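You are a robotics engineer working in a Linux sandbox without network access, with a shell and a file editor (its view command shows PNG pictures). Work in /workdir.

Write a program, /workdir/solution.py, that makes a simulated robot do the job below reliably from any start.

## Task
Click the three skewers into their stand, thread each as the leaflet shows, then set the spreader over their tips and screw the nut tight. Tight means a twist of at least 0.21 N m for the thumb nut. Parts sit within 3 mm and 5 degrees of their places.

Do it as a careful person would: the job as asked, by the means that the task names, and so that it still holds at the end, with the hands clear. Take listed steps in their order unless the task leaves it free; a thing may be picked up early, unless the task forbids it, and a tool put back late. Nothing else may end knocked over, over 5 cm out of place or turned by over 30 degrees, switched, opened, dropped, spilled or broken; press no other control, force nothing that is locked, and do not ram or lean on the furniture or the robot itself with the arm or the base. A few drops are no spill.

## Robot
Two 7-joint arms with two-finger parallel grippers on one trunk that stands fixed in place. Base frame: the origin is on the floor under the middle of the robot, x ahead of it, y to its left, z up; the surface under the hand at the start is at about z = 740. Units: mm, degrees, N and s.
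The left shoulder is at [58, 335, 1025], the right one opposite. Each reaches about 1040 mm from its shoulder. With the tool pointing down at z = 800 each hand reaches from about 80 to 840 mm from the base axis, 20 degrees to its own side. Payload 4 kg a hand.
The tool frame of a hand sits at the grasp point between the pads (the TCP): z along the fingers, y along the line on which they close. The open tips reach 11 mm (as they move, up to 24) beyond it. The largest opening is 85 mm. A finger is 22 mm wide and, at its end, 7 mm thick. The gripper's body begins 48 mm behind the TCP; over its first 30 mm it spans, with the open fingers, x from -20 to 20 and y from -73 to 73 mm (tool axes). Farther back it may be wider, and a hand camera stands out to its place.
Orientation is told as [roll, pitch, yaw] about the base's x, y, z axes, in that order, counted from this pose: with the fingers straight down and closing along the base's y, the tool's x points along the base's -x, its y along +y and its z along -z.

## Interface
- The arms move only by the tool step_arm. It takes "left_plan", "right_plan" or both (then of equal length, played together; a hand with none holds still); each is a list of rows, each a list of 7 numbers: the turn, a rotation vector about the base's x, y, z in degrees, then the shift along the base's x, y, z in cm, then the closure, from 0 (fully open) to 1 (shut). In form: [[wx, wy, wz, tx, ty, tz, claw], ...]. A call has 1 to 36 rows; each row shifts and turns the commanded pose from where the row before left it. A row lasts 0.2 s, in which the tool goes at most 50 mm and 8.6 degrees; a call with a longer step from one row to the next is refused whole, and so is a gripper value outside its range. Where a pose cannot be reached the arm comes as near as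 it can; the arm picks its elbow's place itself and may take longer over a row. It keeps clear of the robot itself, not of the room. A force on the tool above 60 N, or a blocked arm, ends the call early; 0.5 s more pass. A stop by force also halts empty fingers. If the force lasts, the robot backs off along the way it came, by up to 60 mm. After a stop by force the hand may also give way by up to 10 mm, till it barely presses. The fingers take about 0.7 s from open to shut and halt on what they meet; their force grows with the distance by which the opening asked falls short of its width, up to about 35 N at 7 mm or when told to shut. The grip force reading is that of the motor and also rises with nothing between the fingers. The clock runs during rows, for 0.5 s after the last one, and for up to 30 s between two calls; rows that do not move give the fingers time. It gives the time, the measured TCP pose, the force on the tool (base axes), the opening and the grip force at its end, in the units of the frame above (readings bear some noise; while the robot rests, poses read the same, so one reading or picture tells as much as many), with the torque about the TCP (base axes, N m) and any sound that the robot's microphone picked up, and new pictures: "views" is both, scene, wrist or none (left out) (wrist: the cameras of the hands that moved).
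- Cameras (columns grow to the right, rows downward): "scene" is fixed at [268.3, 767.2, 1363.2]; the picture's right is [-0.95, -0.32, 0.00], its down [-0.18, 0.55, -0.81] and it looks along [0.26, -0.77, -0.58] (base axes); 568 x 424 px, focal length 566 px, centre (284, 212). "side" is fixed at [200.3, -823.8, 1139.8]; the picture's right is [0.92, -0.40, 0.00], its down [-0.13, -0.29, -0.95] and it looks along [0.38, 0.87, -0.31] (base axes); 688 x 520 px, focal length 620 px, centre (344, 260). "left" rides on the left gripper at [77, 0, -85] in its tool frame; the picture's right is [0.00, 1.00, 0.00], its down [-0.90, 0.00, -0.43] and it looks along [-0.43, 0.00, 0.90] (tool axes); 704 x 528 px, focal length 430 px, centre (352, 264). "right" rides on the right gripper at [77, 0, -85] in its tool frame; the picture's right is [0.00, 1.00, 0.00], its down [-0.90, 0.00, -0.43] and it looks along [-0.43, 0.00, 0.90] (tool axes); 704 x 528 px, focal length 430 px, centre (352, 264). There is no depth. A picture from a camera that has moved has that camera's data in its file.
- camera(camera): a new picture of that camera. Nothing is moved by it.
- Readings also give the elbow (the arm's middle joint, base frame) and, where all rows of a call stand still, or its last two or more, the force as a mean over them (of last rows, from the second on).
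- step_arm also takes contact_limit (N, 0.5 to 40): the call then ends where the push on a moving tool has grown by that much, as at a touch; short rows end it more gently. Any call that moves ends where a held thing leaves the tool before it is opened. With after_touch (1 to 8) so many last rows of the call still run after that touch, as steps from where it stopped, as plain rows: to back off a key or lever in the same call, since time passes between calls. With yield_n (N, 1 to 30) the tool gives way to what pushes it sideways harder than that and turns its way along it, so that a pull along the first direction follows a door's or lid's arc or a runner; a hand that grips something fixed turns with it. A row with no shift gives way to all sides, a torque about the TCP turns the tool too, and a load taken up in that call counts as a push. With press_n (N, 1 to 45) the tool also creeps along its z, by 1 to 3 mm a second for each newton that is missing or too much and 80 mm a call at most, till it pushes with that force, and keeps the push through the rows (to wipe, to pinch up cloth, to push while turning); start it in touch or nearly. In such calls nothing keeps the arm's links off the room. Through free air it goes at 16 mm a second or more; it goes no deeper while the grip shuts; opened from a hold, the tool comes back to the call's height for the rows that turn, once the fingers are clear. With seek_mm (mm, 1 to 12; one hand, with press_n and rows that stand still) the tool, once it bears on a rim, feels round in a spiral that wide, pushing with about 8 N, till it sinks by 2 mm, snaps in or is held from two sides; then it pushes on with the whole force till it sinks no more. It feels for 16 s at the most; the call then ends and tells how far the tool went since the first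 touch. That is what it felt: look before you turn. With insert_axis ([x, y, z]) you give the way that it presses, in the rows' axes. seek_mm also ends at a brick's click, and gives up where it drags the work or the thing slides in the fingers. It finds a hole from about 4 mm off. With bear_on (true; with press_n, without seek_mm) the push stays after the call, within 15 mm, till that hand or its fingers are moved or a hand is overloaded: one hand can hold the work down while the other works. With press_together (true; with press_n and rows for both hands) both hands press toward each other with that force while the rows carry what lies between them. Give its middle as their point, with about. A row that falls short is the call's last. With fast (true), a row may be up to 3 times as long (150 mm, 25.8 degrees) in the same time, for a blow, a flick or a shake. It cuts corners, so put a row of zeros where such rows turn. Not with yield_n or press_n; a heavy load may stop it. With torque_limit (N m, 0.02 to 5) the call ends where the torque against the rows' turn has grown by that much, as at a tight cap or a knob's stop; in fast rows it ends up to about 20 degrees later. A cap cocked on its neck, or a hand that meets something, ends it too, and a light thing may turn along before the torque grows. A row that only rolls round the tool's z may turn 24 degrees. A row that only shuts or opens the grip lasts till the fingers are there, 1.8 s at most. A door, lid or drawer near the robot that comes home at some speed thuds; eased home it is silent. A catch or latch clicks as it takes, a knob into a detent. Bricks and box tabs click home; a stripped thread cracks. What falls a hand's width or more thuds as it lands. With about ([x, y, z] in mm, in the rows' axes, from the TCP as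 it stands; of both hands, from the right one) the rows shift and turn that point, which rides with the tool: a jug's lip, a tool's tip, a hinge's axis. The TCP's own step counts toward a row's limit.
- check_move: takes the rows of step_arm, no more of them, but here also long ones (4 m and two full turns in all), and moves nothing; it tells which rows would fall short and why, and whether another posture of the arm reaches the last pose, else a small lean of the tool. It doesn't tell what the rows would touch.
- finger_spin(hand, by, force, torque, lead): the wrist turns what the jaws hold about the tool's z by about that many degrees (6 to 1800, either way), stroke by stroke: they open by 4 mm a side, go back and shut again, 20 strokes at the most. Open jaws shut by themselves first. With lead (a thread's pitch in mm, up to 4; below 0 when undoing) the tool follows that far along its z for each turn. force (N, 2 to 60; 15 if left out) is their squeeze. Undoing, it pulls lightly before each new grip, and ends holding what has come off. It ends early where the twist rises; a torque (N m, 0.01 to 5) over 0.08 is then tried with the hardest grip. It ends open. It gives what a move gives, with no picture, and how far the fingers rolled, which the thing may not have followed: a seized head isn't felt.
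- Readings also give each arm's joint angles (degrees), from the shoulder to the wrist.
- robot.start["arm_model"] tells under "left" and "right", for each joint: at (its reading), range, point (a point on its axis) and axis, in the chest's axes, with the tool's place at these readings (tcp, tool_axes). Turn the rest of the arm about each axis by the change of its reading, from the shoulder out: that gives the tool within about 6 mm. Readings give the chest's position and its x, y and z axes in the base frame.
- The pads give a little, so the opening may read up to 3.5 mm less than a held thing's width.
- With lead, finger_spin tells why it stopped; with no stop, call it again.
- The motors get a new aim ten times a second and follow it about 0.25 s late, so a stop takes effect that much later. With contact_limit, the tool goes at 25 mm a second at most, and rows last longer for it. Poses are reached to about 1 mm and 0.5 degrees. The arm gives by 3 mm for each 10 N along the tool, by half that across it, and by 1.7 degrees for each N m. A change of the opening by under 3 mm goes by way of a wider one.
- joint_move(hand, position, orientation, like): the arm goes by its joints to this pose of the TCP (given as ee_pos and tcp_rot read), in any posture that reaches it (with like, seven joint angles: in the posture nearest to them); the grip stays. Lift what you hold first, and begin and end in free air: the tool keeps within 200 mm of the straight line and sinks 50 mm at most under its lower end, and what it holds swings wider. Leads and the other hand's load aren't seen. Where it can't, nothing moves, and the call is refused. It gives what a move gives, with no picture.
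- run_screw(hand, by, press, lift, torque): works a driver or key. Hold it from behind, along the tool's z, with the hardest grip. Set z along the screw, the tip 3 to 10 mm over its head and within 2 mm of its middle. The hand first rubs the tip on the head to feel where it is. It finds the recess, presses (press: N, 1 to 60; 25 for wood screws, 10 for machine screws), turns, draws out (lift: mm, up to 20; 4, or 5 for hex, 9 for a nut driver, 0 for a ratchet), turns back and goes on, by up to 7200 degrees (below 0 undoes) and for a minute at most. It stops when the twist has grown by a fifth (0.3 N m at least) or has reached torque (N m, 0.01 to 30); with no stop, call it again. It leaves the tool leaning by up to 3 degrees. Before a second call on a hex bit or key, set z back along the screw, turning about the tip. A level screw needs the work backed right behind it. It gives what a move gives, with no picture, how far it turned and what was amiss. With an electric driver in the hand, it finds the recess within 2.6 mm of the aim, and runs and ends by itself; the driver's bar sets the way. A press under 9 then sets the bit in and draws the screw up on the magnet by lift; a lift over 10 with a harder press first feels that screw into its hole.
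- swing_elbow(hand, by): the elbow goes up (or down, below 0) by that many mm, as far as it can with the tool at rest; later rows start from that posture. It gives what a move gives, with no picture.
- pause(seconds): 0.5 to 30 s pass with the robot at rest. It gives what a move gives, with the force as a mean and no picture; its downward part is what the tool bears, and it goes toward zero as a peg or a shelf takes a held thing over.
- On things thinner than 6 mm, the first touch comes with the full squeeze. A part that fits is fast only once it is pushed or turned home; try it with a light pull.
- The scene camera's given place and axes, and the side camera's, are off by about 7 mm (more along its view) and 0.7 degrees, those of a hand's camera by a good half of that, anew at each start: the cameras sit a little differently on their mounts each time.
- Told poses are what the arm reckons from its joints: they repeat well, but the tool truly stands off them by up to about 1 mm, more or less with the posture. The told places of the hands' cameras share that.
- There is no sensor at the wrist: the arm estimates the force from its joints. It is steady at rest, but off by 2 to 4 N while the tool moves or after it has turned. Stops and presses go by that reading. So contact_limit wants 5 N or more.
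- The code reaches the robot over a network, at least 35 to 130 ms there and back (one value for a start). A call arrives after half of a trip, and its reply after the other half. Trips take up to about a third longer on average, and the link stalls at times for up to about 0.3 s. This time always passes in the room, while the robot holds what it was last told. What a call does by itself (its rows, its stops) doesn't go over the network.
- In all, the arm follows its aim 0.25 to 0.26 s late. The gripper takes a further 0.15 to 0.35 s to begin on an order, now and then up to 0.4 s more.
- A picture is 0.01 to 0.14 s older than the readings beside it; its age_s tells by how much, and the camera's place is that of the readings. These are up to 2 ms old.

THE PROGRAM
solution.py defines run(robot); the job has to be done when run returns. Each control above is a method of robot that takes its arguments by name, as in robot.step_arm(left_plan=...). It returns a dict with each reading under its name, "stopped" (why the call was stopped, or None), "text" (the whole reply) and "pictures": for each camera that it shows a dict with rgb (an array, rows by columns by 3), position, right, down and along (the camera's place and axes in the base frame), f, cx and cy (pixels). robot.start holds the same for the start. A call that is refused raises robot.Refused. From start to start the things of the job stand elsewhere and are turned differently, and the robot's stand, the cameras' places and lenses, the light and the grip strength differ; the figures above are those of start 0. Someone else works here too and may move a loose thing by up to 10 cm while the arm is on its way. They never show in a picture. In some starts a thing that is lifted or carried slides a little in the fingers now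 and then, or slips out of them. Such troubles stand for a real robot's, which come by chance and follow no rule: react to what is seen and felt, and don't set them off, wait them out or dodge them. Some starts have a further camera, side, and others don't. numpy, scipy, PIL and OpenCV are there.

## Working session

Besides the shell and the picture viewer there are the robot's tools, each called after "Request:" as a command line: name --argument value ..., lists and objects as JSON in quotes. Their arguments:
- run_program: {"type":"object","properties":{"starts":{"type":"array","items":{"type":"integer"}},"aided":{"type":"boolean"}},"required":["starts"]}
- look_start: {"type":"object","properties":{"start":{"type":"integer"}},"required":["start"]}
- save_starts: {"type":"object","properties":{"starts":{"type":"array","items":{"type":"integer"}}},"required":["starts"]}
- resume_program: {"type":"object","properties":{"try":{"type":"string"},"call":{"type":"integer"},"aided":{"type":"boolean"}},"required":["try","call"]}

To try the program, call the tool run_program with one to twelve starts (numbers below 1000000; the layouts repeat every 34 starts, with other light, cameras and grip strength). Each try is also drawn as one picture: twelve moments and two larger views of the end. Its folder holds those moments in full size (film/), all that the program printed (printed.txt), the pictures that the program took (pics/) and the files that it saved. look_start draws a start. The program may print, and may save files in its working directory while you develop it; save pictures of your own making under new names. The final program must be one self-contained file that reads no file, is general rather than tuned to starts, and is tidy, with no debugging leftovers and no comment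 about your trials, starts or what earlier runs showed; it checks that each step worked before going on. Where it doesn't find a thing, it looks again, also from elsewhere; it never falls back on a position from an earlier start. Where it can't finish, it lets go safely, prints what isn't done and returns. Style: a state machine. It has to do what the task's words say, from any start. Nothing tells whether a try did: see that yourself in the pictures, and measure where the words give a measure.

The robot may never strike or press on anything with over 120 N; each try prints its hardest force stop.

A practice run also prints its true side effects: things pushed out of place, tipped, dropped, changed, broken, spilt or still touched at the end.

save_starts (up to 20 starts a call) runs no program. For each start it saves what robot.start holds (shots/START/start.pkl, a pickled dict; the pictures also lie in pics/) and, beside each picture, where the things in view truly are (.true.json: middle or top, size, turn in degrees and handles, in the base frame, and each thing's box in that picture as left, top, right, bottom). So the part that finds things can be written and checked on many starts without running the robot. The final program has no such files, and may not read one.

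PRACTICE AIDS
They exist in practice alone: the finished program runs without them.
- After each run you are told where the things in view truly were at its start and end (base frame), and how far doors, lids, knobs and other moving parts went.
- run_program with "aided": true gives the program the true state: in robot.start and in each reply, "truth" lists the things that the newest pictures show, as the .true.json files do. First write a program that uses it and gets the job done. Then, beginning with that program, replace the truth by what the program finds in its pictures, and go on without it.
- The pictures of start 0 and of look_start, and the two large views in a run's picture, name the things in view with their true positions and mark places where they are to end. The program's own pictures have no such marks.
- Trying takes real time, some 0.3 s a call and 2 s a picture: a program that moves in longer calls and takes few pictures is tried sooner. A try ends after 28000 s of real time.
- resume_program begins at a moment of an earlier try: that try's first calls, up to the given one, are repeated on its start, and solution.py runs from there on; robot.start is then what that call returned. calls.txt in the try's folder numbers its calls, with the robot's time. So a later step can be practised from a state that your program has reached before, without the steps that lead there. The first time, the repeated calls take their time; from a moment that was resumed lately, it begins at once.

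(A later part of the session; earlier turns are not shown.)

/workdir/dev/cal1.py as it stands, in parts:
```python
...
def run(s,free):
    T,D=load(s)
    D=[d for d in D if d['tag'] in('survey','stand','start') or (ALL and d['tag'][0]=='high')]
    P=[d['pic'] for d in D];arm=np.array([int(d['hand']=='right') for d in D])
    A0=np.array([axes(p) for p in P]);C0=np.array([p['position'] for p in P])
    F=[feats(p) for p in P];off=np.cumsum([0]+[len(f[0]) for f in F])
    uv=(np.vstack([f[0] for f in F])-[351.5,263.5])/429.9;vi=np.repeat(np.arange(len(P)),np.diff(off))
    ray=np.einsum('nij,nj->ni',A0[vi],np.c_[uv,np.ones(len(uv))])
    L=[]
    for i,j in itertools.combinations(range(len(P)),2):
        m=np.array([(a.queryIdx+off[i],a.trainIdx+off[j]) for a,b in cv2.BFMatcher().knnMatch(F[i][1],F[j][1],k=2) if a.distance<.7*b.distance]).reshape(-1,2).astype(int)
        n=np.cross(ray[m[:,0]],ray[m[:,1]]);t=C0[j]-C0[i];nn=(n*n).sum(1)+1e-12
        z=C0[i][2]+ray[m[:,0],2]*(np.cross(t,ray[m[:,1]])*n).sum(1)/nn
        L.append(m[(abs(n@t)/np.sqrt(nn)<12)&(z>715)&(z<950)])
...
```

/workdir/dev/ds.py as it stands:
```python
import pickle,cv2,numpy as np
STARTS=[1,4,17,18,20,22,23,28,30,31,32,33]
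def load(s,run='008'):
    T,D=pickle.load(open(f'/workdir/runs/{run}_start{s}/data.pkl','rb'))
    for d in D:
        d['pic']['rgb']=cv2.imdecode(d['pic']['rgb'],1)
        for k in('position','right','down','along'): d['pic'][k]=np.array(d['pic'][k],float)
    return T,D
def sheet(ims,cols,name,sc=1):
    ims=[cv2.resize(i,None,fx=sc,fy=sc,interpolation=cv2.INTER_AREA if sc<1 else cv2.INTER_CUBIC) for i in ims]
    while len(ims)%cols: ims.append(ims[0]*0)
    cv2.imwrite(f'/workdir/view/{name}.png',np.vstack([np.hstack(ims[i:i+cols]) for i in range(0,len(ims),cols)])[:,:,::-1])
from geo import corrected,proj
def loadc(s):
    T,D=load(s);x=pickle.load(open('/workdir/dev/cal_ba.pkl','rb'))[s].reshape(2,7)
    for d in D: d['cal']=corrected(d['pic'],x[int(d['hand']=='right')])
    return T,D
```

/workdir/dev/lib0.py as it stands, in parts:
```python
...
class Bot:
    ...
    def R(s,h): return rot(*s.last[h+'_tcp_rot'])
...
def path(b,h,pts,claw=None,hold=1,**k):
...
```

View /workdir/view/a.png

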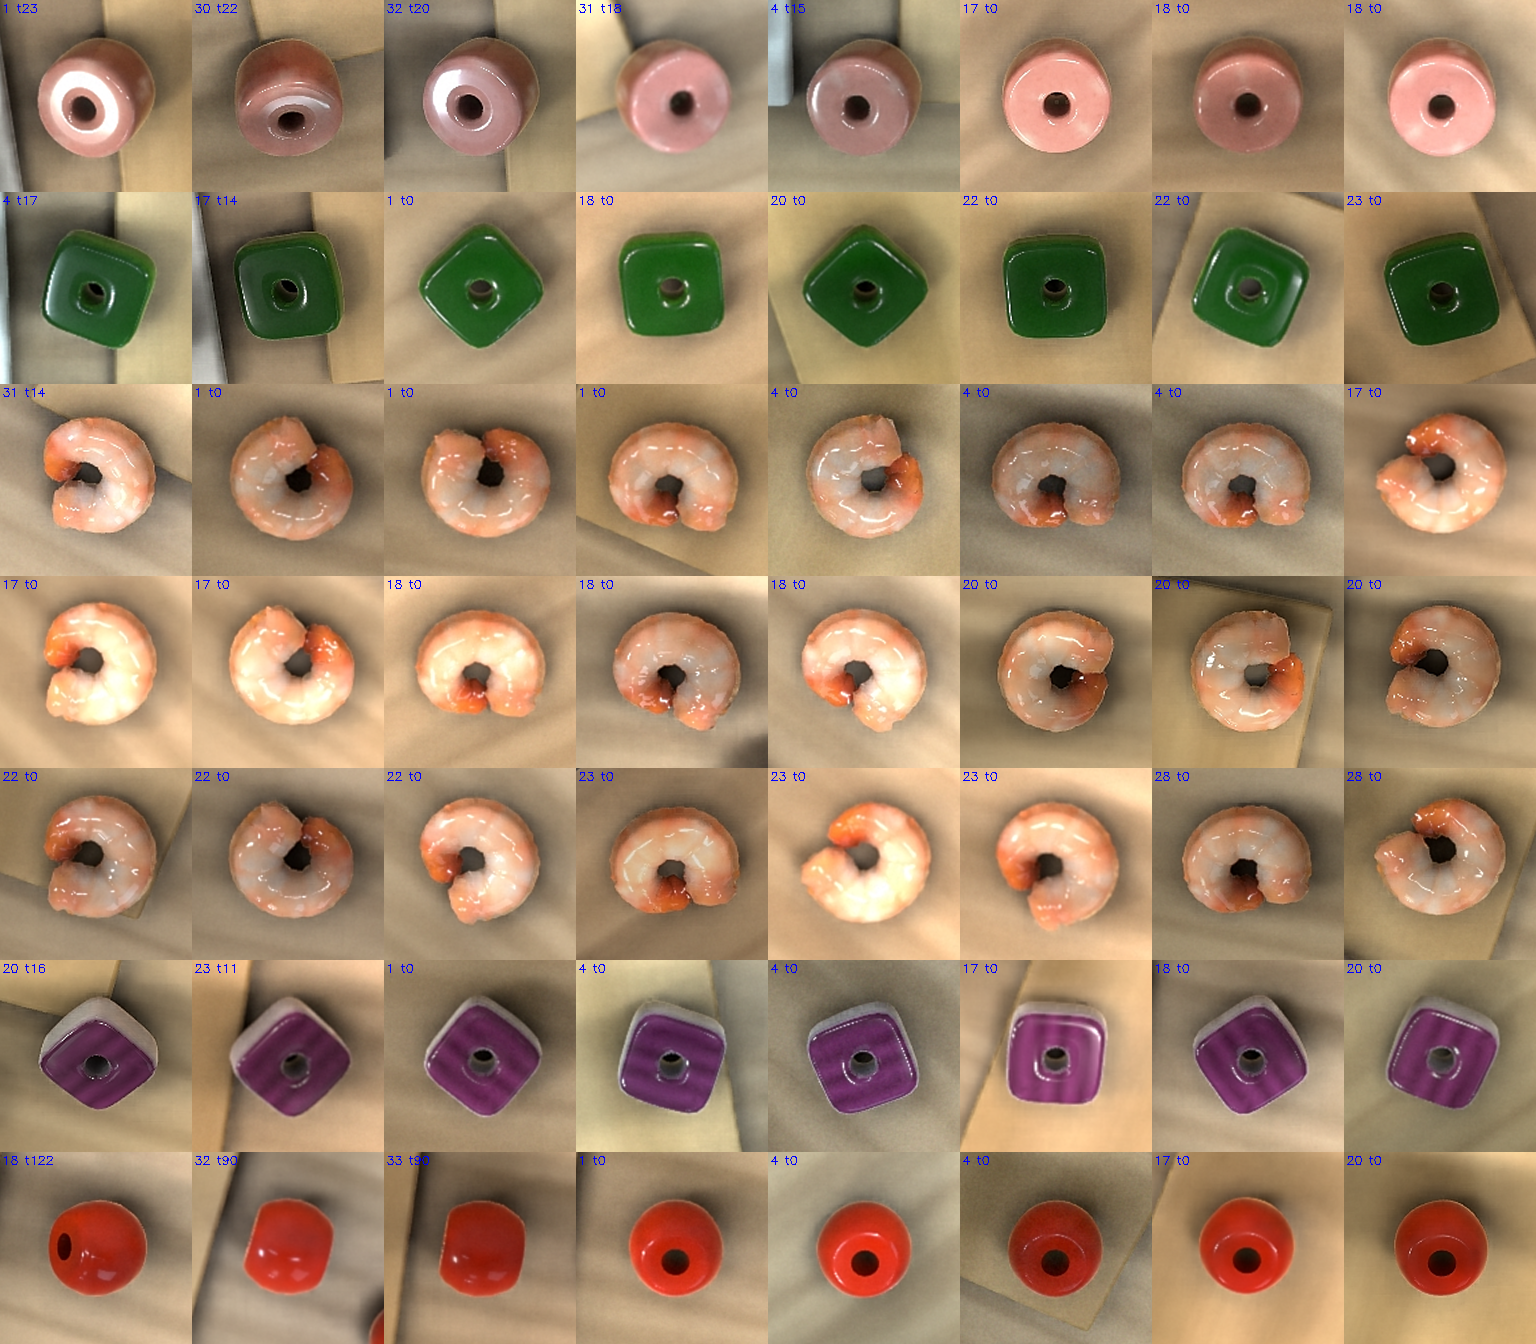

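```bash
cd /workdir/dev && cat > col.py <<'E'
from ds import *
import collections
np.set_printoptions(precision=2,suppress=True,linewidth=170)
ims=[]
for s in STARTS:
    T,D=loadc(s)
    for h in('left','right'):
        W=[]
        for d in D:
            if d['hand']!=h: continue
            c=cv2.blur(d['pic']['rgb'],(3,3))[::4,::4].reshape(-1,3).astype(float);c=c[(c[:,1]>80)&(c.max(1)<245)]
            W.append(np.median(np.log(c[:,[0,2]]/c[:,1:2]+1e-3),0))
        W=np.array(W);print(s,h[0],np.median(W,0),W.std(0),end=' | ')
        g=np.exp(np.array([.18,-.26])-np.median(W[1:4],0));g=np.array([g[0],1,g[1]])
        if s in(18,4,31) and h=='right' or s==1 and h=='left':
            d=[d for d in D if d['hand']==h][2]
            c=cv2.GaussianBlur(d['pic']['rgb'].astype(np.float32),(0,0),.8)*g;c=np.minimum(c,255*g.min() if 0 else 999)
            r,gg,b=c.transpose(2,0,1);m=((r-gg)-.86*(gg-b))/(c.mean(2)+20)
            ims+=[np.clip(c,0,255).astype(np.uint8),np.dstack([np.clip(128+m*500,0,255).astype(np.uint8)]*3)]
    print()
sheet([i[:400] for i in ims],2,'a')
E
python col.py
```

```text
1 l [ 0.15 -0.25] [0.   0.01] | 1 r [ 0.16 -0.26] [0.   0.01] | 
4 l [ 0.06 -0.19] [0.   0.01] | 4 r [ 0.11 -0.2 ] [0.01 0.01] | 
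17 l [ 0.17 -0.25] [0.01 0.  ] | 17 r [ 0.19 -0.26] [0.01 0.01] | 
18 l [ 0.19 -0.27] [0. 0.] | 18 r [ 0.14 -0.22] [0.01 0.03] | 
20 l [ 0.11 -0.28] [0.01 0.01] | 20 r [ 0.15 -0.28] [0.01 0.01] | 
22 l [ 0.15 -0.26] [0.01 0.01] | 22 r [ 0.14 -0.22] [0.   0.01] | 
23 l [ 0.2  -0.29] [0.01 0.01] | 23 r [ 0.19 -0.25] [0.03 0.04] | 
28 l [ 0.12 -0.23] [0.01 0.01] | 28 r [ 0.13 -0.25] [0.01 0.01] | 
30 l [ 0.15 -0.24] [0.01 0.01] | 30 r [ 0.16 -0.2 ] [0.01 0.01] | 
31 l [ 0.1  -0.17] [0.   0.01] | 31 r [ 0.13 -0.17] [0.   0.01] | 
32 l [ 0.1  -0.18] [0.   0.01] | 32 r [ 0.12 -0.16] [0.01 0.01] | 
33 l [ 0.16 -0.26] [0.01 0.01] | 33 r [ 0.18 -0.26] [0.01 0.02] | 
```

View /workdir/view/a.png

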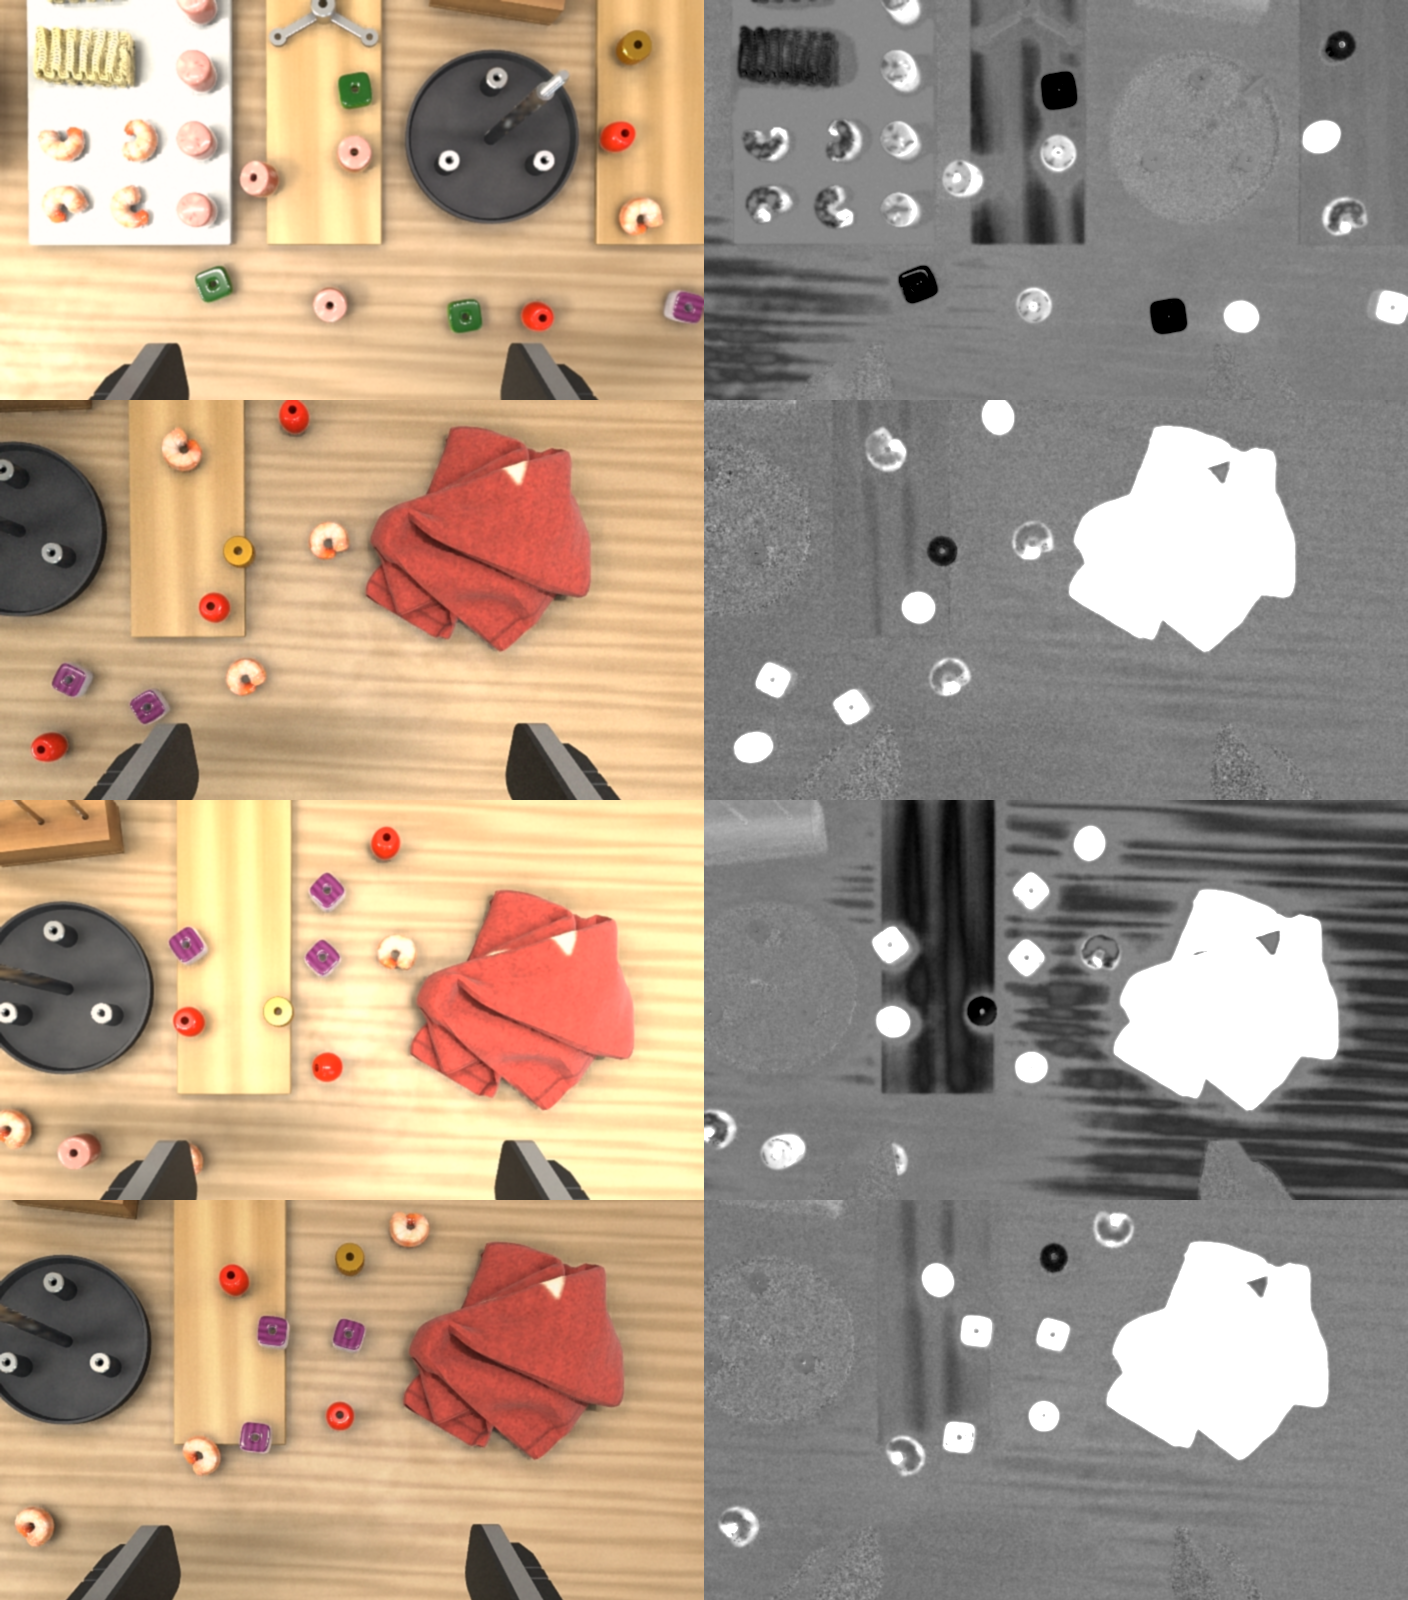

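```bash
cd /workdir && cat > src/p1.py <<'E'
"""Assembles the skewer stand: three skewers, five layers of food, the spreader and the thumb nut.

Everything is found with the two hand cameras by fitting the parts' outlines to the pictures.
Units are mm, degrees and N, in the robot's base frame.
"""
import itertools
from dataclasses import dataclass, field

import cv2
import numpy as np
from scipy import ndimage
from scipy.spatial.transform import Rotation

TABLE = 740.0
UP = np.array([0.0, 0.0, 1.0])
SIDES = {"left": 1, "right": -1}


# ---------------------------------------------------------------- geometry

def unit(v):
    return v / (np.linalg.norm(v, axis=-1, keepdims=True) + 1e-12)


def wrap(angle, period=360.0):
    return (angle + period / 2) % period - period / 2


def azimuth(v):
    return np.degrees(np.arctan2(v[1], v[0]))


def toward(angle):
    """Level unit vectors at the given azimuths."""
    a = np.radians(angle)
    return np.stack([np.cos(a), np.sin(a), 0 * a], -1)


def turn(rotvec):
    return Rotation.from_rotvec(rotvec, degrees=True).as_matrix()


def rotvec_of(matrix):
    return Rotation.from_matrix(matrix).as_rotvec(degrees=True)


def angle_between(a, b):
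    return np.degrees(np.arctan2(np.linalg.norm(np.cross(a, b)), np.dot(a, b)))


def swing(a, b):
    """The shortest rotation that takes direction a to direction b."""
    return turn(unit(np.cross(a, b)) * angle_between(a, b))


def apart(a, b):
    """Level distance between two points."""
    return float(np.hypot(a[0] - b[0], a[1] - b[1]))


def at_height(point, z):
    return np.array([point[0], point[1], z], float)


def attitude(heading, tilt):
    """Tool axes with the fingers down, leaning by tilt toward heading, the camera on that side."""
    return turn(UP * heading) @ turn([0, -tilt, 0]) @ np.diag([1.0, -1.0, -1.0])


class Frame:
    """A rigid pose: axes R (as columns) and origin p. Called on local points, it places them."""

    def __init__(self, R, p):
        self.R, self.p = np.array(R, float), np.array(p, float)

    def __call__(self, points):
        return np.asarray(points) @ self.R.T + self.p

    def __matmul__(self, other):
        return Frame(self.R @ other.R, self(other.p))

    def __add__(self, shift):
        return Frame(self.R, self.p + shift)

    def inverse(self):
        return Frame(self.R.T, -self.R.T @ self.p)

    @property
    def axis(self):
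        return self.R[:, 2]

    @property
    def yaw(self):
        return azimuth(self.R[:, 0])

    @property
    def lean(self):
        """Angle between the z axis and the plumb line, whichever end is up."""
        return 90 - abs(90 - angle_between(self.axis, UP))


def upright(point, yaw=0.0):
    return Frame(turn(UP * yaw), point)
E
cat > dev/cal2.py <<'E'
import sys;sys.path.insert(0,'/workdir/src')
from p1 import *
from ds import *
np.set_printoptions(precision=2,suppress=True,linewidth=170)
def told(p):
    u,_,v=np.linalg.svd(np.stack([p['right'],p['down'],p['along']],1));return Frame(u@v,p['position'])
def tool(r,h): return Frame(Rotation.from_euler('xyz',r[h+'_tcp_rot'],degrees=True).as_matrix()@np.diag([-1.,1,-1]),r[h+'_ee_pos'])
NOM=np.array([[0,1,0],[-np.cos(np.radians(25.47)),0,-np.sin(np.radians(25.47))],[-np.sin(np.radians(25.47)),0,np.cos(np.radians(25.47))]]).T
if __name__=='__main__':
  for s in STARTS:
    T,D=load(s)
    for h in('left','right'):
        M=[tool(d['read'],h).inverse()@told(d['pic']) for d in D if d['hand']==h]
        X=np.array([np.r_[m.p,rotvec_of(NOM.T@m.R)] for m in M]);print(s,h[0],X.mean(0),X.std(0),np.std([d['read'][h+'_opening'] for d in D[:8]]).round(2))
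E
cd dev && python cal2.py
```

```text
1 l [ 76.74  -0.28 -84.58  -0.03   0.05  -0.  ] [0.15 0.31 0.1  0.02 0.03 0.04] 0.0
1 r [ 76.74   0.11 -84.34  -0.03   0.03  -0.02] [0.16 0.19 0.2  0.03 0.02 0.03] 0.0
4 l [ 76.52  -0.23 -84.66   0.    -0.01   0.01] [0.28 0.27 0.18 0.03 0.03 0.03] 0.0
4 r [ 76.81   0.17 -84.27  -0.01  -0.02   0.  ] [0.18 0.17 0.12 0.03 0.02 0.04] 0.0
17 l [ 77.12   0.18 -84.47  -0.02   0.05  -0.08] [0.27 0.33 0.18 0.03 0.03 0.03] 0.0
17 r [ 76.74  -0.06 -84.34  -0.06   0.05  -0.07] [0.22 0.16 0.19 0.03 0.04 0.03] 0.0
18 l [ 76.67  -0.32 -84.58   0.02   0.    -0.05] [0.15 0.33 0.15 0.04 0.03 0.03] 0.0
18 r [ 76.76   0.11 -84.32   0.02   0.02  -0.04] [0.2  0.2  0.14 0.05 0.03 0.03] 0.0
20 l [ 77.12   0.38 -84.41   0.01   0.03   0.06] [0.22 0.44 0.13 0.03 0.05 0.04] 0.0
20 r [ 76.82  -0.16 -84.26  -0.04   0.03   0.06] [0.16 0.17 0.17 0.03 0.04 0.03] 0.0
22 l [ 77.11  -0.25 -84.38  -0.03   0.06  -0.  ] [0.26 0.2  0.13 0.02 0.04 0.03] 0.0
22 r [ 76.68  -0.03 -84.39  -0.07   0.07  -0.  ] [0.19 0.18 0.16 0.04 0.03 0.04] 0.0
23 l [ 76.64   0.47 -84.65   0.03   0.03   0.18] [0.27 0.23 0.21 0.04 0.08 0.03] 0.0
23 r [ 76.84  -0.07 -84.2   -0.     0.04   0.17] [0.22 0.18 0.18 0.03 0.06 0.03] 0.0
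28 l [ 77.12  -0.33 -84.43  -0.02   0.01  -0.01] [0.28 0.26 0.19 0.03 0.04 0.03] 0.0
28 r [ 76.66   0.04 -84.35  -0.04   0.02  -0.04] [0.22 0.22 0.17 0.02 0.02 0.03] 0.0
30 l [ 76.54   0.28 -84.65  -0.08  -0.06  -0.03] [0.27 0.19 0.16 0.05 0.05 0.03] 0.0
30 r [ 76.85   0.01 -84.3   -0.02  -0.08  -0.04] [0.16 0.16 0.11 0.04 0.05 0.03] 0.0
31 l [ 76.85   0.38 -84.46   0.01   0.11  -0.03] [0.12 0.26 0.13 0.04 0.05 0.03] 0.0
31 r [ 76.85  -0.06 -84.25  -0.02   0.1   -0.01] [0.14 0.11 0.16 0.03 0.07 0.05] 0.0
32 l [ 77.12   0.1  -84.46   0.03  -0.06  -0.08] [0.23 0.28 0.11 0.04 0.07 0.04] 0.0
32 r [ 76.7   -0.08 -84.35   0.07  -0.04  -0.07] [0.15 0.14 0.14 0.04 0.06 0.03] 0.0
33 l [ 76.6   -0.32 -84.65  -0.06   0.1   -0.03] [0.19 0.28 0.17 0.04 0.05 0.03] 0.0
33 r [ 76.78   0.11 -84.41  -0.09   0.07  -0.03] [0.16 0.15 0.14 0.05 0.05 0.03] 0.0
```

```bash
cd /workdir/dev && sed -e 's/^    F=\[feats/    if USE:\n        TT=[tool(d["read"],d["hand"]) for d in D]\n        for a in(0,1):\n            I=np.flatnonzero(arm==a);M=[TT[i].inverse()@told(P[i]) for i in I];m=Frame(Rot.from_matrix([k.R for k in M]).mean().as_matrix(),np.mean([k.p for k in M],0))\n            for i in I:\n                c=TT[i]@m;C0[i]=c.p\n                if USE==1: A0[i]=c.R\n    F=[feats/' -e 's/^from ds import \*/from cal2 import */' -e 's/^    print(.   .,x.*/    print("    per",x[14:].reshape(-1,6).std(0)*[1,1,1,10,10,10],"cost",sol.cost,((x\/sig)[14:]**2).sum())/' -e 's/^    ALL=1;out.*/    ALL=1\n    for USE in(0,1,2): run(s,0)/' -e '/^pickle.dump/d' cal1.py > cal3.py && python cal3.py 5
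```

```text
1 1179 rms 0.23 t 2.6 table 740.6
    per [0.13 0.15 0.17 0.11 0.2  0.16] cost 225.79738878855642 23.3649284977448
1 1178 rms 0.23 t 2.9 table 740.6
    per [0.15 0.16 0.17 0.16 0.18 0.2 ] cost 230.09588178680997 28.362106831349188
1 1182 rms 0.23 t 3.0 table 740.6
    per [0.12 0.14 0.15 0.11 0.15 0.16] cost 223.30493884445286 19.511509216784642
4 1040 rms 0.22 t 2.9 table 740.1
    per [0.09 0.09 0.16 0.1  0.17 0.14] cost 187.4322095132034 17.74697410237997
4 1060 rms 0.23 t 2.9 table 740.2
    per [0.11 0.09 0.17 0.11 0.15 0.18] cost 196.49289073849877 20.709766519464292
4 1042 rms 0.22 t 3.0 table 740.3
    per [0.1  0.09 0.16 0.1  0.15 0.11] cost 184.20012740041417 15.839040578030287
17 1089 rms 0.21 t 2.7 table 740.1
    per [0.08 0.11 0.13 0.12 0.15 0.18] cost 177.11870092422996 15.934202561079996
17 1088 rms 0.21 t 2.6 table 740.3
    per [0.12 0.13 0.13 0.17 0.15 0.23] cost 176.92214837695852 22.912836732191835
17 1090 rms 0.21 t 2.7 table 740.1
    per [0.1  0.14 0.1  0.16 0.15 0.18] cost 177.93343716227903 18.045512952976164
18 1207 rms 0.22 t 3.1 table 740.7
    per [0.16 0.18 0.13 0.18 0.22 0.17] cost 225.98161159036908 30.420389158008696
18 1214 rms 0.23 t 3.0 table 740.9
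    per [0.17 0.19 0.17 0.18 0.25 0.2 ] cost 234.65968675713154 38.16867641276757
18 1225 rms 0.23 t 2.7 table 741.4
    per [0.19 0.21 0.16 0.22 0.27 0.16] cost 242.5044566888723 41.889628428659506
20 1031 rms 0.23 t 2.9 table 739.9
    per [0.1  0.14 0.13 0.13 0.23 0.14] cost 199.19347433320226 22.221857973132668
20 1028 rms 0.23 t 2.7 table 739.7
    per [0.15 0.11 0.12 0.18 0.19 0.2 ] cost 197.50525295212248 25.220691245467883
20 1036 rms 0.23 t 2.8 table 740.0
    per [0.11 0.12 0.13 0.15 0.17 0.16] cost 197.29272700563953 19.474579352652423
```

```bash
cd /workdir && cat > src/p2.py <<'E'


# ---------------------------------------------------------------- the hand's shape

def fingertip(opening):
    """How far the finger ends lie beyond the TCP; they swing forward as they close."""
    return np.sqrt(57.5 ** 2 - (opening / 2 - 5.6) ** 2) - 33.0


def finger_boxes(opening):
    """Both fingers and their links as boxes (x range, y range, z range) in the tool frame."""
    y, z = opening / 2, fingertip(opening)
    one = [(11, y, y + 7.5, z - 37.5, z - 3), (8, y, y + 7.5, z - 3, z), (8, y + 7, y + 14, z - 40, z - 8),
           (20, y + 1, y + 16, -62, z - 38), (14, y + 14, y + 33, -62, z - 43)]
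    return [((-x, x), (s * y0, s * y1), (z0, z1)) for x, y0, y1, z0, z1 in one for s in (1, -1)]


# ---------------------------------------------------------------- pictures

WOOD = np.exp([0.18, 0.0, -0.26])    # the colour to which each camera's table wood is balanced
WOOD_HUE = (WOOD[0] - 1) / (1 - WOOD[2])
LIGHT, RED, YELLOW = range(3)


@dataclass
class Camera:
    mount: Frame
    gain: np.ndarray = field(default_factory=lambda: np.ones(3))


class View:
    """A hand camera's picture as three layers: light, red (zero on wood and greys) and yellow."""

    def __init__(self, picture, camera, tool, opening):
        self.rgb = np.asarray(picture["rgb"])
        self.f, self.centre = picture["f"], np.array([picture["cx"], picture["cy"]]) - 0.5
        self.tool, self.opening = tool, opening
        self.develop(camera)

    def develop(self, camera):
        self.frame = self.tool @ camera.mount
        self.eye = self.frame.p
        r, g, b = (self.rgb * camera.gain).astype(np.float32).transpose(2, 0, 1)
        red = r - g - WOOD_HUE * (g - b)
        red = np.where(self.rgb[..., 0] > 247, np.maximum(red, 0), red)
        red[self.rgb[..., 1] > 247] = 0
        self.layers = cv2.GaussianBlur(np.dstack([(r + g + b) / 3, red, g - b]).astype(np.float32), (0, 0), 0.7)
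        fingers = np.zeros(self.rgb.shape[:2], np.uint8)
        for box in finger_boxes(self.opening):
            corners = self.project(self.tool(list(itertools.product(*box))))
            cv2.fillConvexPoly(fingers, cv2.convexHull(np.int32(corners)), 1)
        self.free = 1 - cv2.dilate(fingers, np.ones((7, 7), np.uint8))

    def depth(self, points):
        return (np.asarray(points) - self.eye) @ self.frame.axis

    def project(self, points):
        local = (np.asarray(points) - self.eye) @ self.frame.R
        return self.centre + self.f * local[..., :2] / np.maximum(local[..., 2:], 1.0)

    def sample(self, pixels, image=None):
        pixels = np.float32(np.clip(pixels, -9, 9999))
        return cv2.remap(self.layers if image is None else image, pixels[..., 0], pixels[..., 1],
                         cv2.INTER_LINEAR, borderMode=cv2.BORDER_REPLICATE)

    def shows(self, points):
        """Which points fall inside the picture and clear of the fingers."""
        u, v = np.moveaxis(np.rint(self.project(points)).astype(int), -1, 0)
        rows, columns = self.free.shape
        inside = (u > 2) & (u < columns - 3) & (v > 2) & (v < rows - 3)
        return inside & (self.free[v.clip(0, rows - 1), u.clip(0, columns - 1)] > 0)

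    def colours(self, points):
        """Light, and red and yellow as shares of it, at a grid of points."""
        values = self.sample(self.project(points))
        values[..., 1:] /= values[..., :1] + 20
        return values


# ---------------------------------------------------------------- fitting outlines to pictures

# How the layers change on crossing an edge inward, scaled so that a clear edge scores 1 or more.
CUES = {"dark": (-1 / 5, 0, 0), "bright": (1 / 5, 0, 0), "red": (0, 1 / 2.5, 0), "green": (0, -1 / 4, 0),
        "any": (1 / 6, 1 / 5, 1 / 4)}


@dataclass
class Fit:
    pose: Frame
    supports: list    # per view, the share of the visible outline that lies on an edge
    spread: np.ndarray    # standard errors of the shift and the turn

    @property
    def support(self):
        return float(np.mean(self.supports))


def trace(view, points, tangents, cue, reach):
    """Looks across an outline, reach mm to both sides, for the picture's edge.

    Seen from the camera, an outline runs anticlockwise round its inside. Gives the outward
    normals, the edge's offsets along them, its strengths and the size of a pixel.
    """
    normals = unit(np.cross(points - view.eye, tangents))
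    pixels = view.project(points)
    along = unit(view.project(points + 0.1 * tangents) - pixels)
    across = np.stack([-along[:, 1], along[:, 0]], 1)
    size = 0.1 / np.maximum(((view.project(points + 0.1 * normals) - pixels) * across).sum(1), 1e-3)
    width = np.maximum(reach / size, 1.5)[:, None]
    half = int(2 * min(width.max(), 60)) + 3
    steps = np.arange(-half, half + 1) / 2
    profile = view.sample(pixels[:, None] + steps[:, None] * across[:, None])
    change, steps = (profile[:, :-2] - profile[:, 2:]) * CUES[cue], steps[1:-1]
    score = np.linalg.norm(change, axis=2) if cue == "any" else change.sum(2)
    peak = (score[:, 1:-1] >= score[:, :-2]) & (score[:, 1:-1] > score[:, 2:]) & (abs(steps[1:-1]) <= width)
    rated = peak * np.sqrt(score[:, 1:-1].clip(0)) * np.exp(-(steps[1:-1] / width) ** 2)
    rows, best = np.arange(len(points)), rated.argmax(1)
    before, top, after = score[rows, best], score[rows, best + 1], score[rows, best + 2]
    offset = steps[best + 1] + 0.25 * (after - before) / np.maximum(2 * top - before - after, 1e-6)
    found = rated[rows, best] > 0
    return normals, np.where(found, offset * size, 0), np.where(found, top, 0), size


def fit(views, outline, start, freedom, reaches=(5, 4, 2.5, 1.5, 1, 0.6)):
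    """The pose near start at which the outline lies best on the edges of all views.

    outline(eye) lists (points, tangents, cue) in the part's frame. freedom is the expected
    error of start: three shifts and three turns, along the base's axes.
    """
    pose, stiffness = start, np.diag(1 / np.square(np.array(freedom, float)))
    for reach in reaches:
        found = []
        for index, view in enumerate(views):
            for points, tangents, cue in outline(pose.inverse()(view.eye)):
                points, tangents = pose(points), tangents @ pose.R.T
                seen = view.shows(points)
                if seen.any():
                    normals, *edge = trace(view, points[seen], tangents[seen], cue, reach)
                    levers = np.radians(np.cross(points[seen] - pose.p, normals))
                    found.append(np.column_stack([normals, levers, *edge, np.full(len(normals), index)]))
        if not found:
            return Fit(pose, [0.0] * len(views), np.array(freedom, float))
        table = np.vstack(found)
        slopes, (offset, strength, size, source) = table[:, :6], table[:, 6:].T
        gone, step = np.r_[pose.p - start.p, rotvec_of(pose.R @ start.R.T)], np.zeros(6)
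        for tolerance in (1.0, 0.5, 0.3, 0.3):
            miss = (offset - slopes @ step) / np.maximum(tolerance * reach, 0.6 * size)
            weight = strength.clip(0, 1) ** 2 / (1 + miss ** 2) ** 2 / (size ** 2 + 0.05)
            normal = slopes.T @ (slopes * weight[:, None]) + stiffness
            step = np.linalg.solve(normal, slopes.T @ (weight * offset) - stiffness @ gone)
        pose = Frame(turn(step[3:]) @ pose.R, pose.p + step[:3])
    on_edge = (2 * strength - 1).clip(0, 1) * np.exp(-((offset - slopes @ step) / (0.5 + size)) ** 2)
    supports = [on_edge[source == i].sum() / max((source == i).sum(), 12) for i in range(len(views))]
    return Fit(pose, supports, np.sqrt(np.diag(np.linalg.inv(normal))))


def line(a, b, count):
    points = np.linspace(a, b, count)
    return points, np.tile(unit(points[-1] - points[0]), (count, 1))


def loop(points):
    return points, unit(np.roll(points, -1, 0) - np.roll(points, 1, 0))


def circle(centre, radius, count=24):
    return loop(np.asarray(centre) + radius * toward(np.arange(count) * 360 / count))


def join(curves, cue):
    return np.vstack([c[0] for c in curves]), np.vstack([c[1] for c in curves]), cue


def silhouette(vertices, eye, count=64):
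    """The outline of a convex body as seen from eye."""
    axes = swing(UP, unit(eye - vertices.mean(0)))
    local = (vertices - eye) @ axes
    flat = 1000 * local[:, :2] / -local[:, 2:]
    order = cv2.convexHull(np.float32(flat), returnPoints=False)[:, 0]
    order = np.append(order, order[0])
    way = np.r_[0, np.cumsum(np.linalg.norm(np.diff(flat[order], axis=0), axis=1))]
    stations = np.arange(count) * way[-1] / count
    return loop(np.column_stack([np.interp(stations, way, c) for c in vertices[order].T]))


def pad_outline(opening):
    """The edges of the two finger pads that a hand's own camera sees, in the tool frame."""
    y, z = opening / 2, fingertip(opening)
    dark = [((-11, y, z - 35), (-11, y, z - 6)), ((-6, y, z), (6, y, z)),
            ((10.1, y + 1.5, z - 1.5), (10.1, y + 6.5, z - 1.5))]
    bright = [((11, y + 1.25, z - 36), (11, y + 1.25, z - 6)), ((11, y + 7.5, z - 20), (11, y + 7.5, z - 36)),
              ((11, y + 7, z - 37.5), (11, y + 2, z - 37.5))]
    mirror = np.array([1, -1, 1])
    edges = [join([line(*ends, 14) for a, b in lines for ends in ((b, a), (mirror * a, mirror * b))], cue)
             for lines, cue in ((dark, "dark"), (bright, "bright"))]
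    return lambda eye: edges


def calibrate(camera, views):
    """Balances a camera's colours on the table and finds its true mount from the open fingers."""
    pixels = np.vstack([cv2.blur(v.rgb, (3, 3))[::4, ::4].reshape(-1, 3) for v in views]).astype(float)
    pixels = pixels[(pixels[:, 1] > 80) & (pixels.max(1) < 245) & (pixels[:, 0] > 1.15 * pixels[:, 2])]
    camera.gain = WOOD / np.median(pixels / pixels[:, 1:2], 0)
    first = views[0]
    blend = dict(rgb=np.uint8(np.mean([v.rgb for v in views], 0).round()), f=first.f,
                 cx=first.centre[0] + 0.5, cy=first.centre[1] + 0.5)
    view = View(blend, camera, upright(np.zeros(3)), first.opening)
    view.free[:] = 1
    view.layers *= 2
    outline = pad_outline(first.opening)
    starts = [upright(camera.mount.R @ shift) for shift in itertools.product((-4, 0, 4), (-4, 0, 4), (-6, 6))]
    rough = max((fit([view], outline, s, [9, 9, 9, 0.1, 0.1, 0.1], (3, 3, 2, 1, 0.5)) for s in starts),
                key=lambda f: f.support)
    best = fit([view], outline, upright(rough.pose.p), [9, 9, 9, 0.6, 0.6, 0.6], (0.8, 0.5, 0.3, 0.3))
    if best.support > 0.6:
        camera.mount = best.pose.inverse() @ camera.mount
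    for v in views:
        v.develop(camera)
    return best.support > 0.6
E
cat > build.sh <<'E'
cd /workdir; cat src/p[0-9]*.py > dev/sol.py
E
sh build.sh
cat > dev/tv.py <<'E'
from sol import *
import sol,pickle,time
from ds import load,sheet,STARTS
np.set_printoptions(precision=2,suppress=True,linewidth=170)
def told(p):
    u,_,v=np.linalg.svd(np.stack([p['right'],p['down'],p['along']],1));return Frame(u@v,p['position'])
def toolof(r,h): return Frame(Rotation.from_euler('xyz',r[h+'_tcp_rot'],degrees=True).as_matrix()@np.diag([-1.,1,-1]),r[h+'_ee_pos'])
def views(s,cal=True):
    T,D=load(s);cams={}
    for d in D:
        h=d['hand']
        if h not in cams: cams[h]=Camera(toolof(d['read'],h).inverse()@told(d['pic']))
    for h in cams:
        V=[View(d['pic'],cams[h],toolof(d['read'],h),d['read'][h+'_opening']) for d in D if d['hand']==h and d['tag']=='survey']
        if cal: assert calibrate(cams[h],V)
    for d in D:
        h=d['hand'];d['view']=View(d['pic'],cams[h],toolof(d['read'],h),d['read'][h+'_opening'])
    return T,D,cams
def draw(v,outline,pose,k=1,im=None,col=(0,255,255)):
    if im is None: im=cv2.resize(v.rgb,None,fx=k,fy=k,interpolation=cv2.INTER_CUBIC)
    for P,_,cue in outline(pose.inverse()(v.eye)):
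        for u in v.project(pose(P)):
            cv2.circle(im,tuple(np.int32(np.clip(((u+.5)*k-.5)*16,-1e6,1e6))),12,col,-1,cv2.LINE_AA,4)
    return im
def cropat(im,u,n):
    return cv2.getRectSubPix(im,(n,n),(float(round(u[0]))+.5*(n%2==0),float(round(u[1]))+.5*(n%2==0)))
E
cat > dev/t1.py <<'E'
from tv import *
BA=pickle.load(open('cal_ba.pkl','rb'));E=[]
for s in STARTS:
    t=time.time();T,D,cams=views(s)
    for a,h in enumerate(('left','right')):
        M=[toolof(d['read'],h).inverse()@told(d['pic']) for d in D if d['hand']==h]
        m=Frame(Rotation.from_matrix([k.R for k in M]).mean().as_matrix(),np.mean([k.p for k in M],0))
        c=m.inverse()@cams[h].mount;x=np.r_[c.p,rotvec_of(c.R)];b=BA[s].reshape(2,7)[a,:6];E.append(x-b)
        print(s,h[0],x,x-b,'%.1f'%(time.time()-t))
print(np.mean(E,0),np.std(E,0))
E
cd dev && python t1.py
```

```text
1 l [ 2.36  1.39  4.32  0.87 -0.11  0.05] [ 0.22  1.4  -0.48  0.8  -0.13  0.05] 1.2
1 r [ 2.1   3.82  7.37  0.21 -0.09  0.02] [-1.19 -0.13  0.55 -0.34  0.34 -0.21] 1.3
4 l [-2.67 -1.91 -4.05 -0.    0.08  0.22] [ 0.9  -0.49  0.18 -0.47 -0.13  0.16] 1.2
4 r [ 0.11  5.08  2.74  0.19 -0.12  0.02] [ 0.72  0.85 -0.56  0.64 -0.07  0.  ] 1.2
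17 l [-0.72  4.52  1.38  0.67 -0.01  0.02] [-0.37  1.53 -0.61  0.69 -0.04  0.13] 1.1
17 r [ 1.85 -0.37  1.87  0.03  0.09  0.23] [ 0.59  0.24 -0.5  -0.15 -0.16  0.09] 1.1
18 l [ 0.12 -0.64  6.1  -0.05 -0.04 -0.13] [ 0.57  0.23  0.02 -0.08 -0.15  0.17] 1.0
18 r [ 1.62  0.57 -1.17  0.38 -0.    0.24] [ 1.01  0.65 -0.36  0.33 -0.54  0.3 ] 1.0
20 l [ 2.55 -2.9   7.12  0.03  0.23  0.03] [-0.01  1.05  0.13  0.05 -0.11  0.03] 1.1
20 r [ 0.34 -3.98  1.08  0.02 -0.03  0.24] [-0.03 -0.12 -0.1  -0.32 -0.09 -0.02] 1.1
22 l [-0.57  1.72 -2.04  0.99 -0.14  0.02] [-0.45  2.82 -1.67  1.02  0.2  -0.14] 1.0
22 r [ 2.89  2.43 -5.54  0.77 -0.13 -0.33] [ 0.08  1.82 -1.45  0.96 -0.13 -0.07] 1.0
23 l [-1.87 -3.94  2.49 -0.05 -0.09 -0.02] [-0.83  0.39  1.61 -0.28  0.07  0.04] 1.2
23 r [-3.04 -1.7  -2.75 -0.16  0.12  0.32] [ 0.13 -0.9   1.3  -0.08 -0.2   0.17] 1.2
28 l [-1.88  2.66 -1.77  0.14 -0.55  0.62] [ 1.34  0.24 -0.56  0.34 -0.61 -0.03] 1.1
28 r [-2.79  1.88  6.68  0.13  0.33 -0.05] [-1.8   0.97 -0.77  0.42  0.53 -0.29] 1.1
30 l [-1.26  0.67  5.39 -0.1  -0.28 -0.51] [ 0.55  0.32  0.6   0.12 -0.21  0.15] 1.2
30 r [ 4.22  1.55  4.1  -0.02  0.31 -0.01] [-1.2   0.22 -0.3   0.4   0.53 -0.19] 1.2Traceback (most recent call last):
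  File "/workdir/dev/t1.py", line 4, in <module>
    t=time.time();T,D,cams=views(s)
                           ~~~~~^^^
  File "/workdir/dev/tv.py", line 15, in views
    if cal: assert calibrate(cams[h],V)
                   ~~~~~~~~~^^^^^^^^^^^
AssertionError
```

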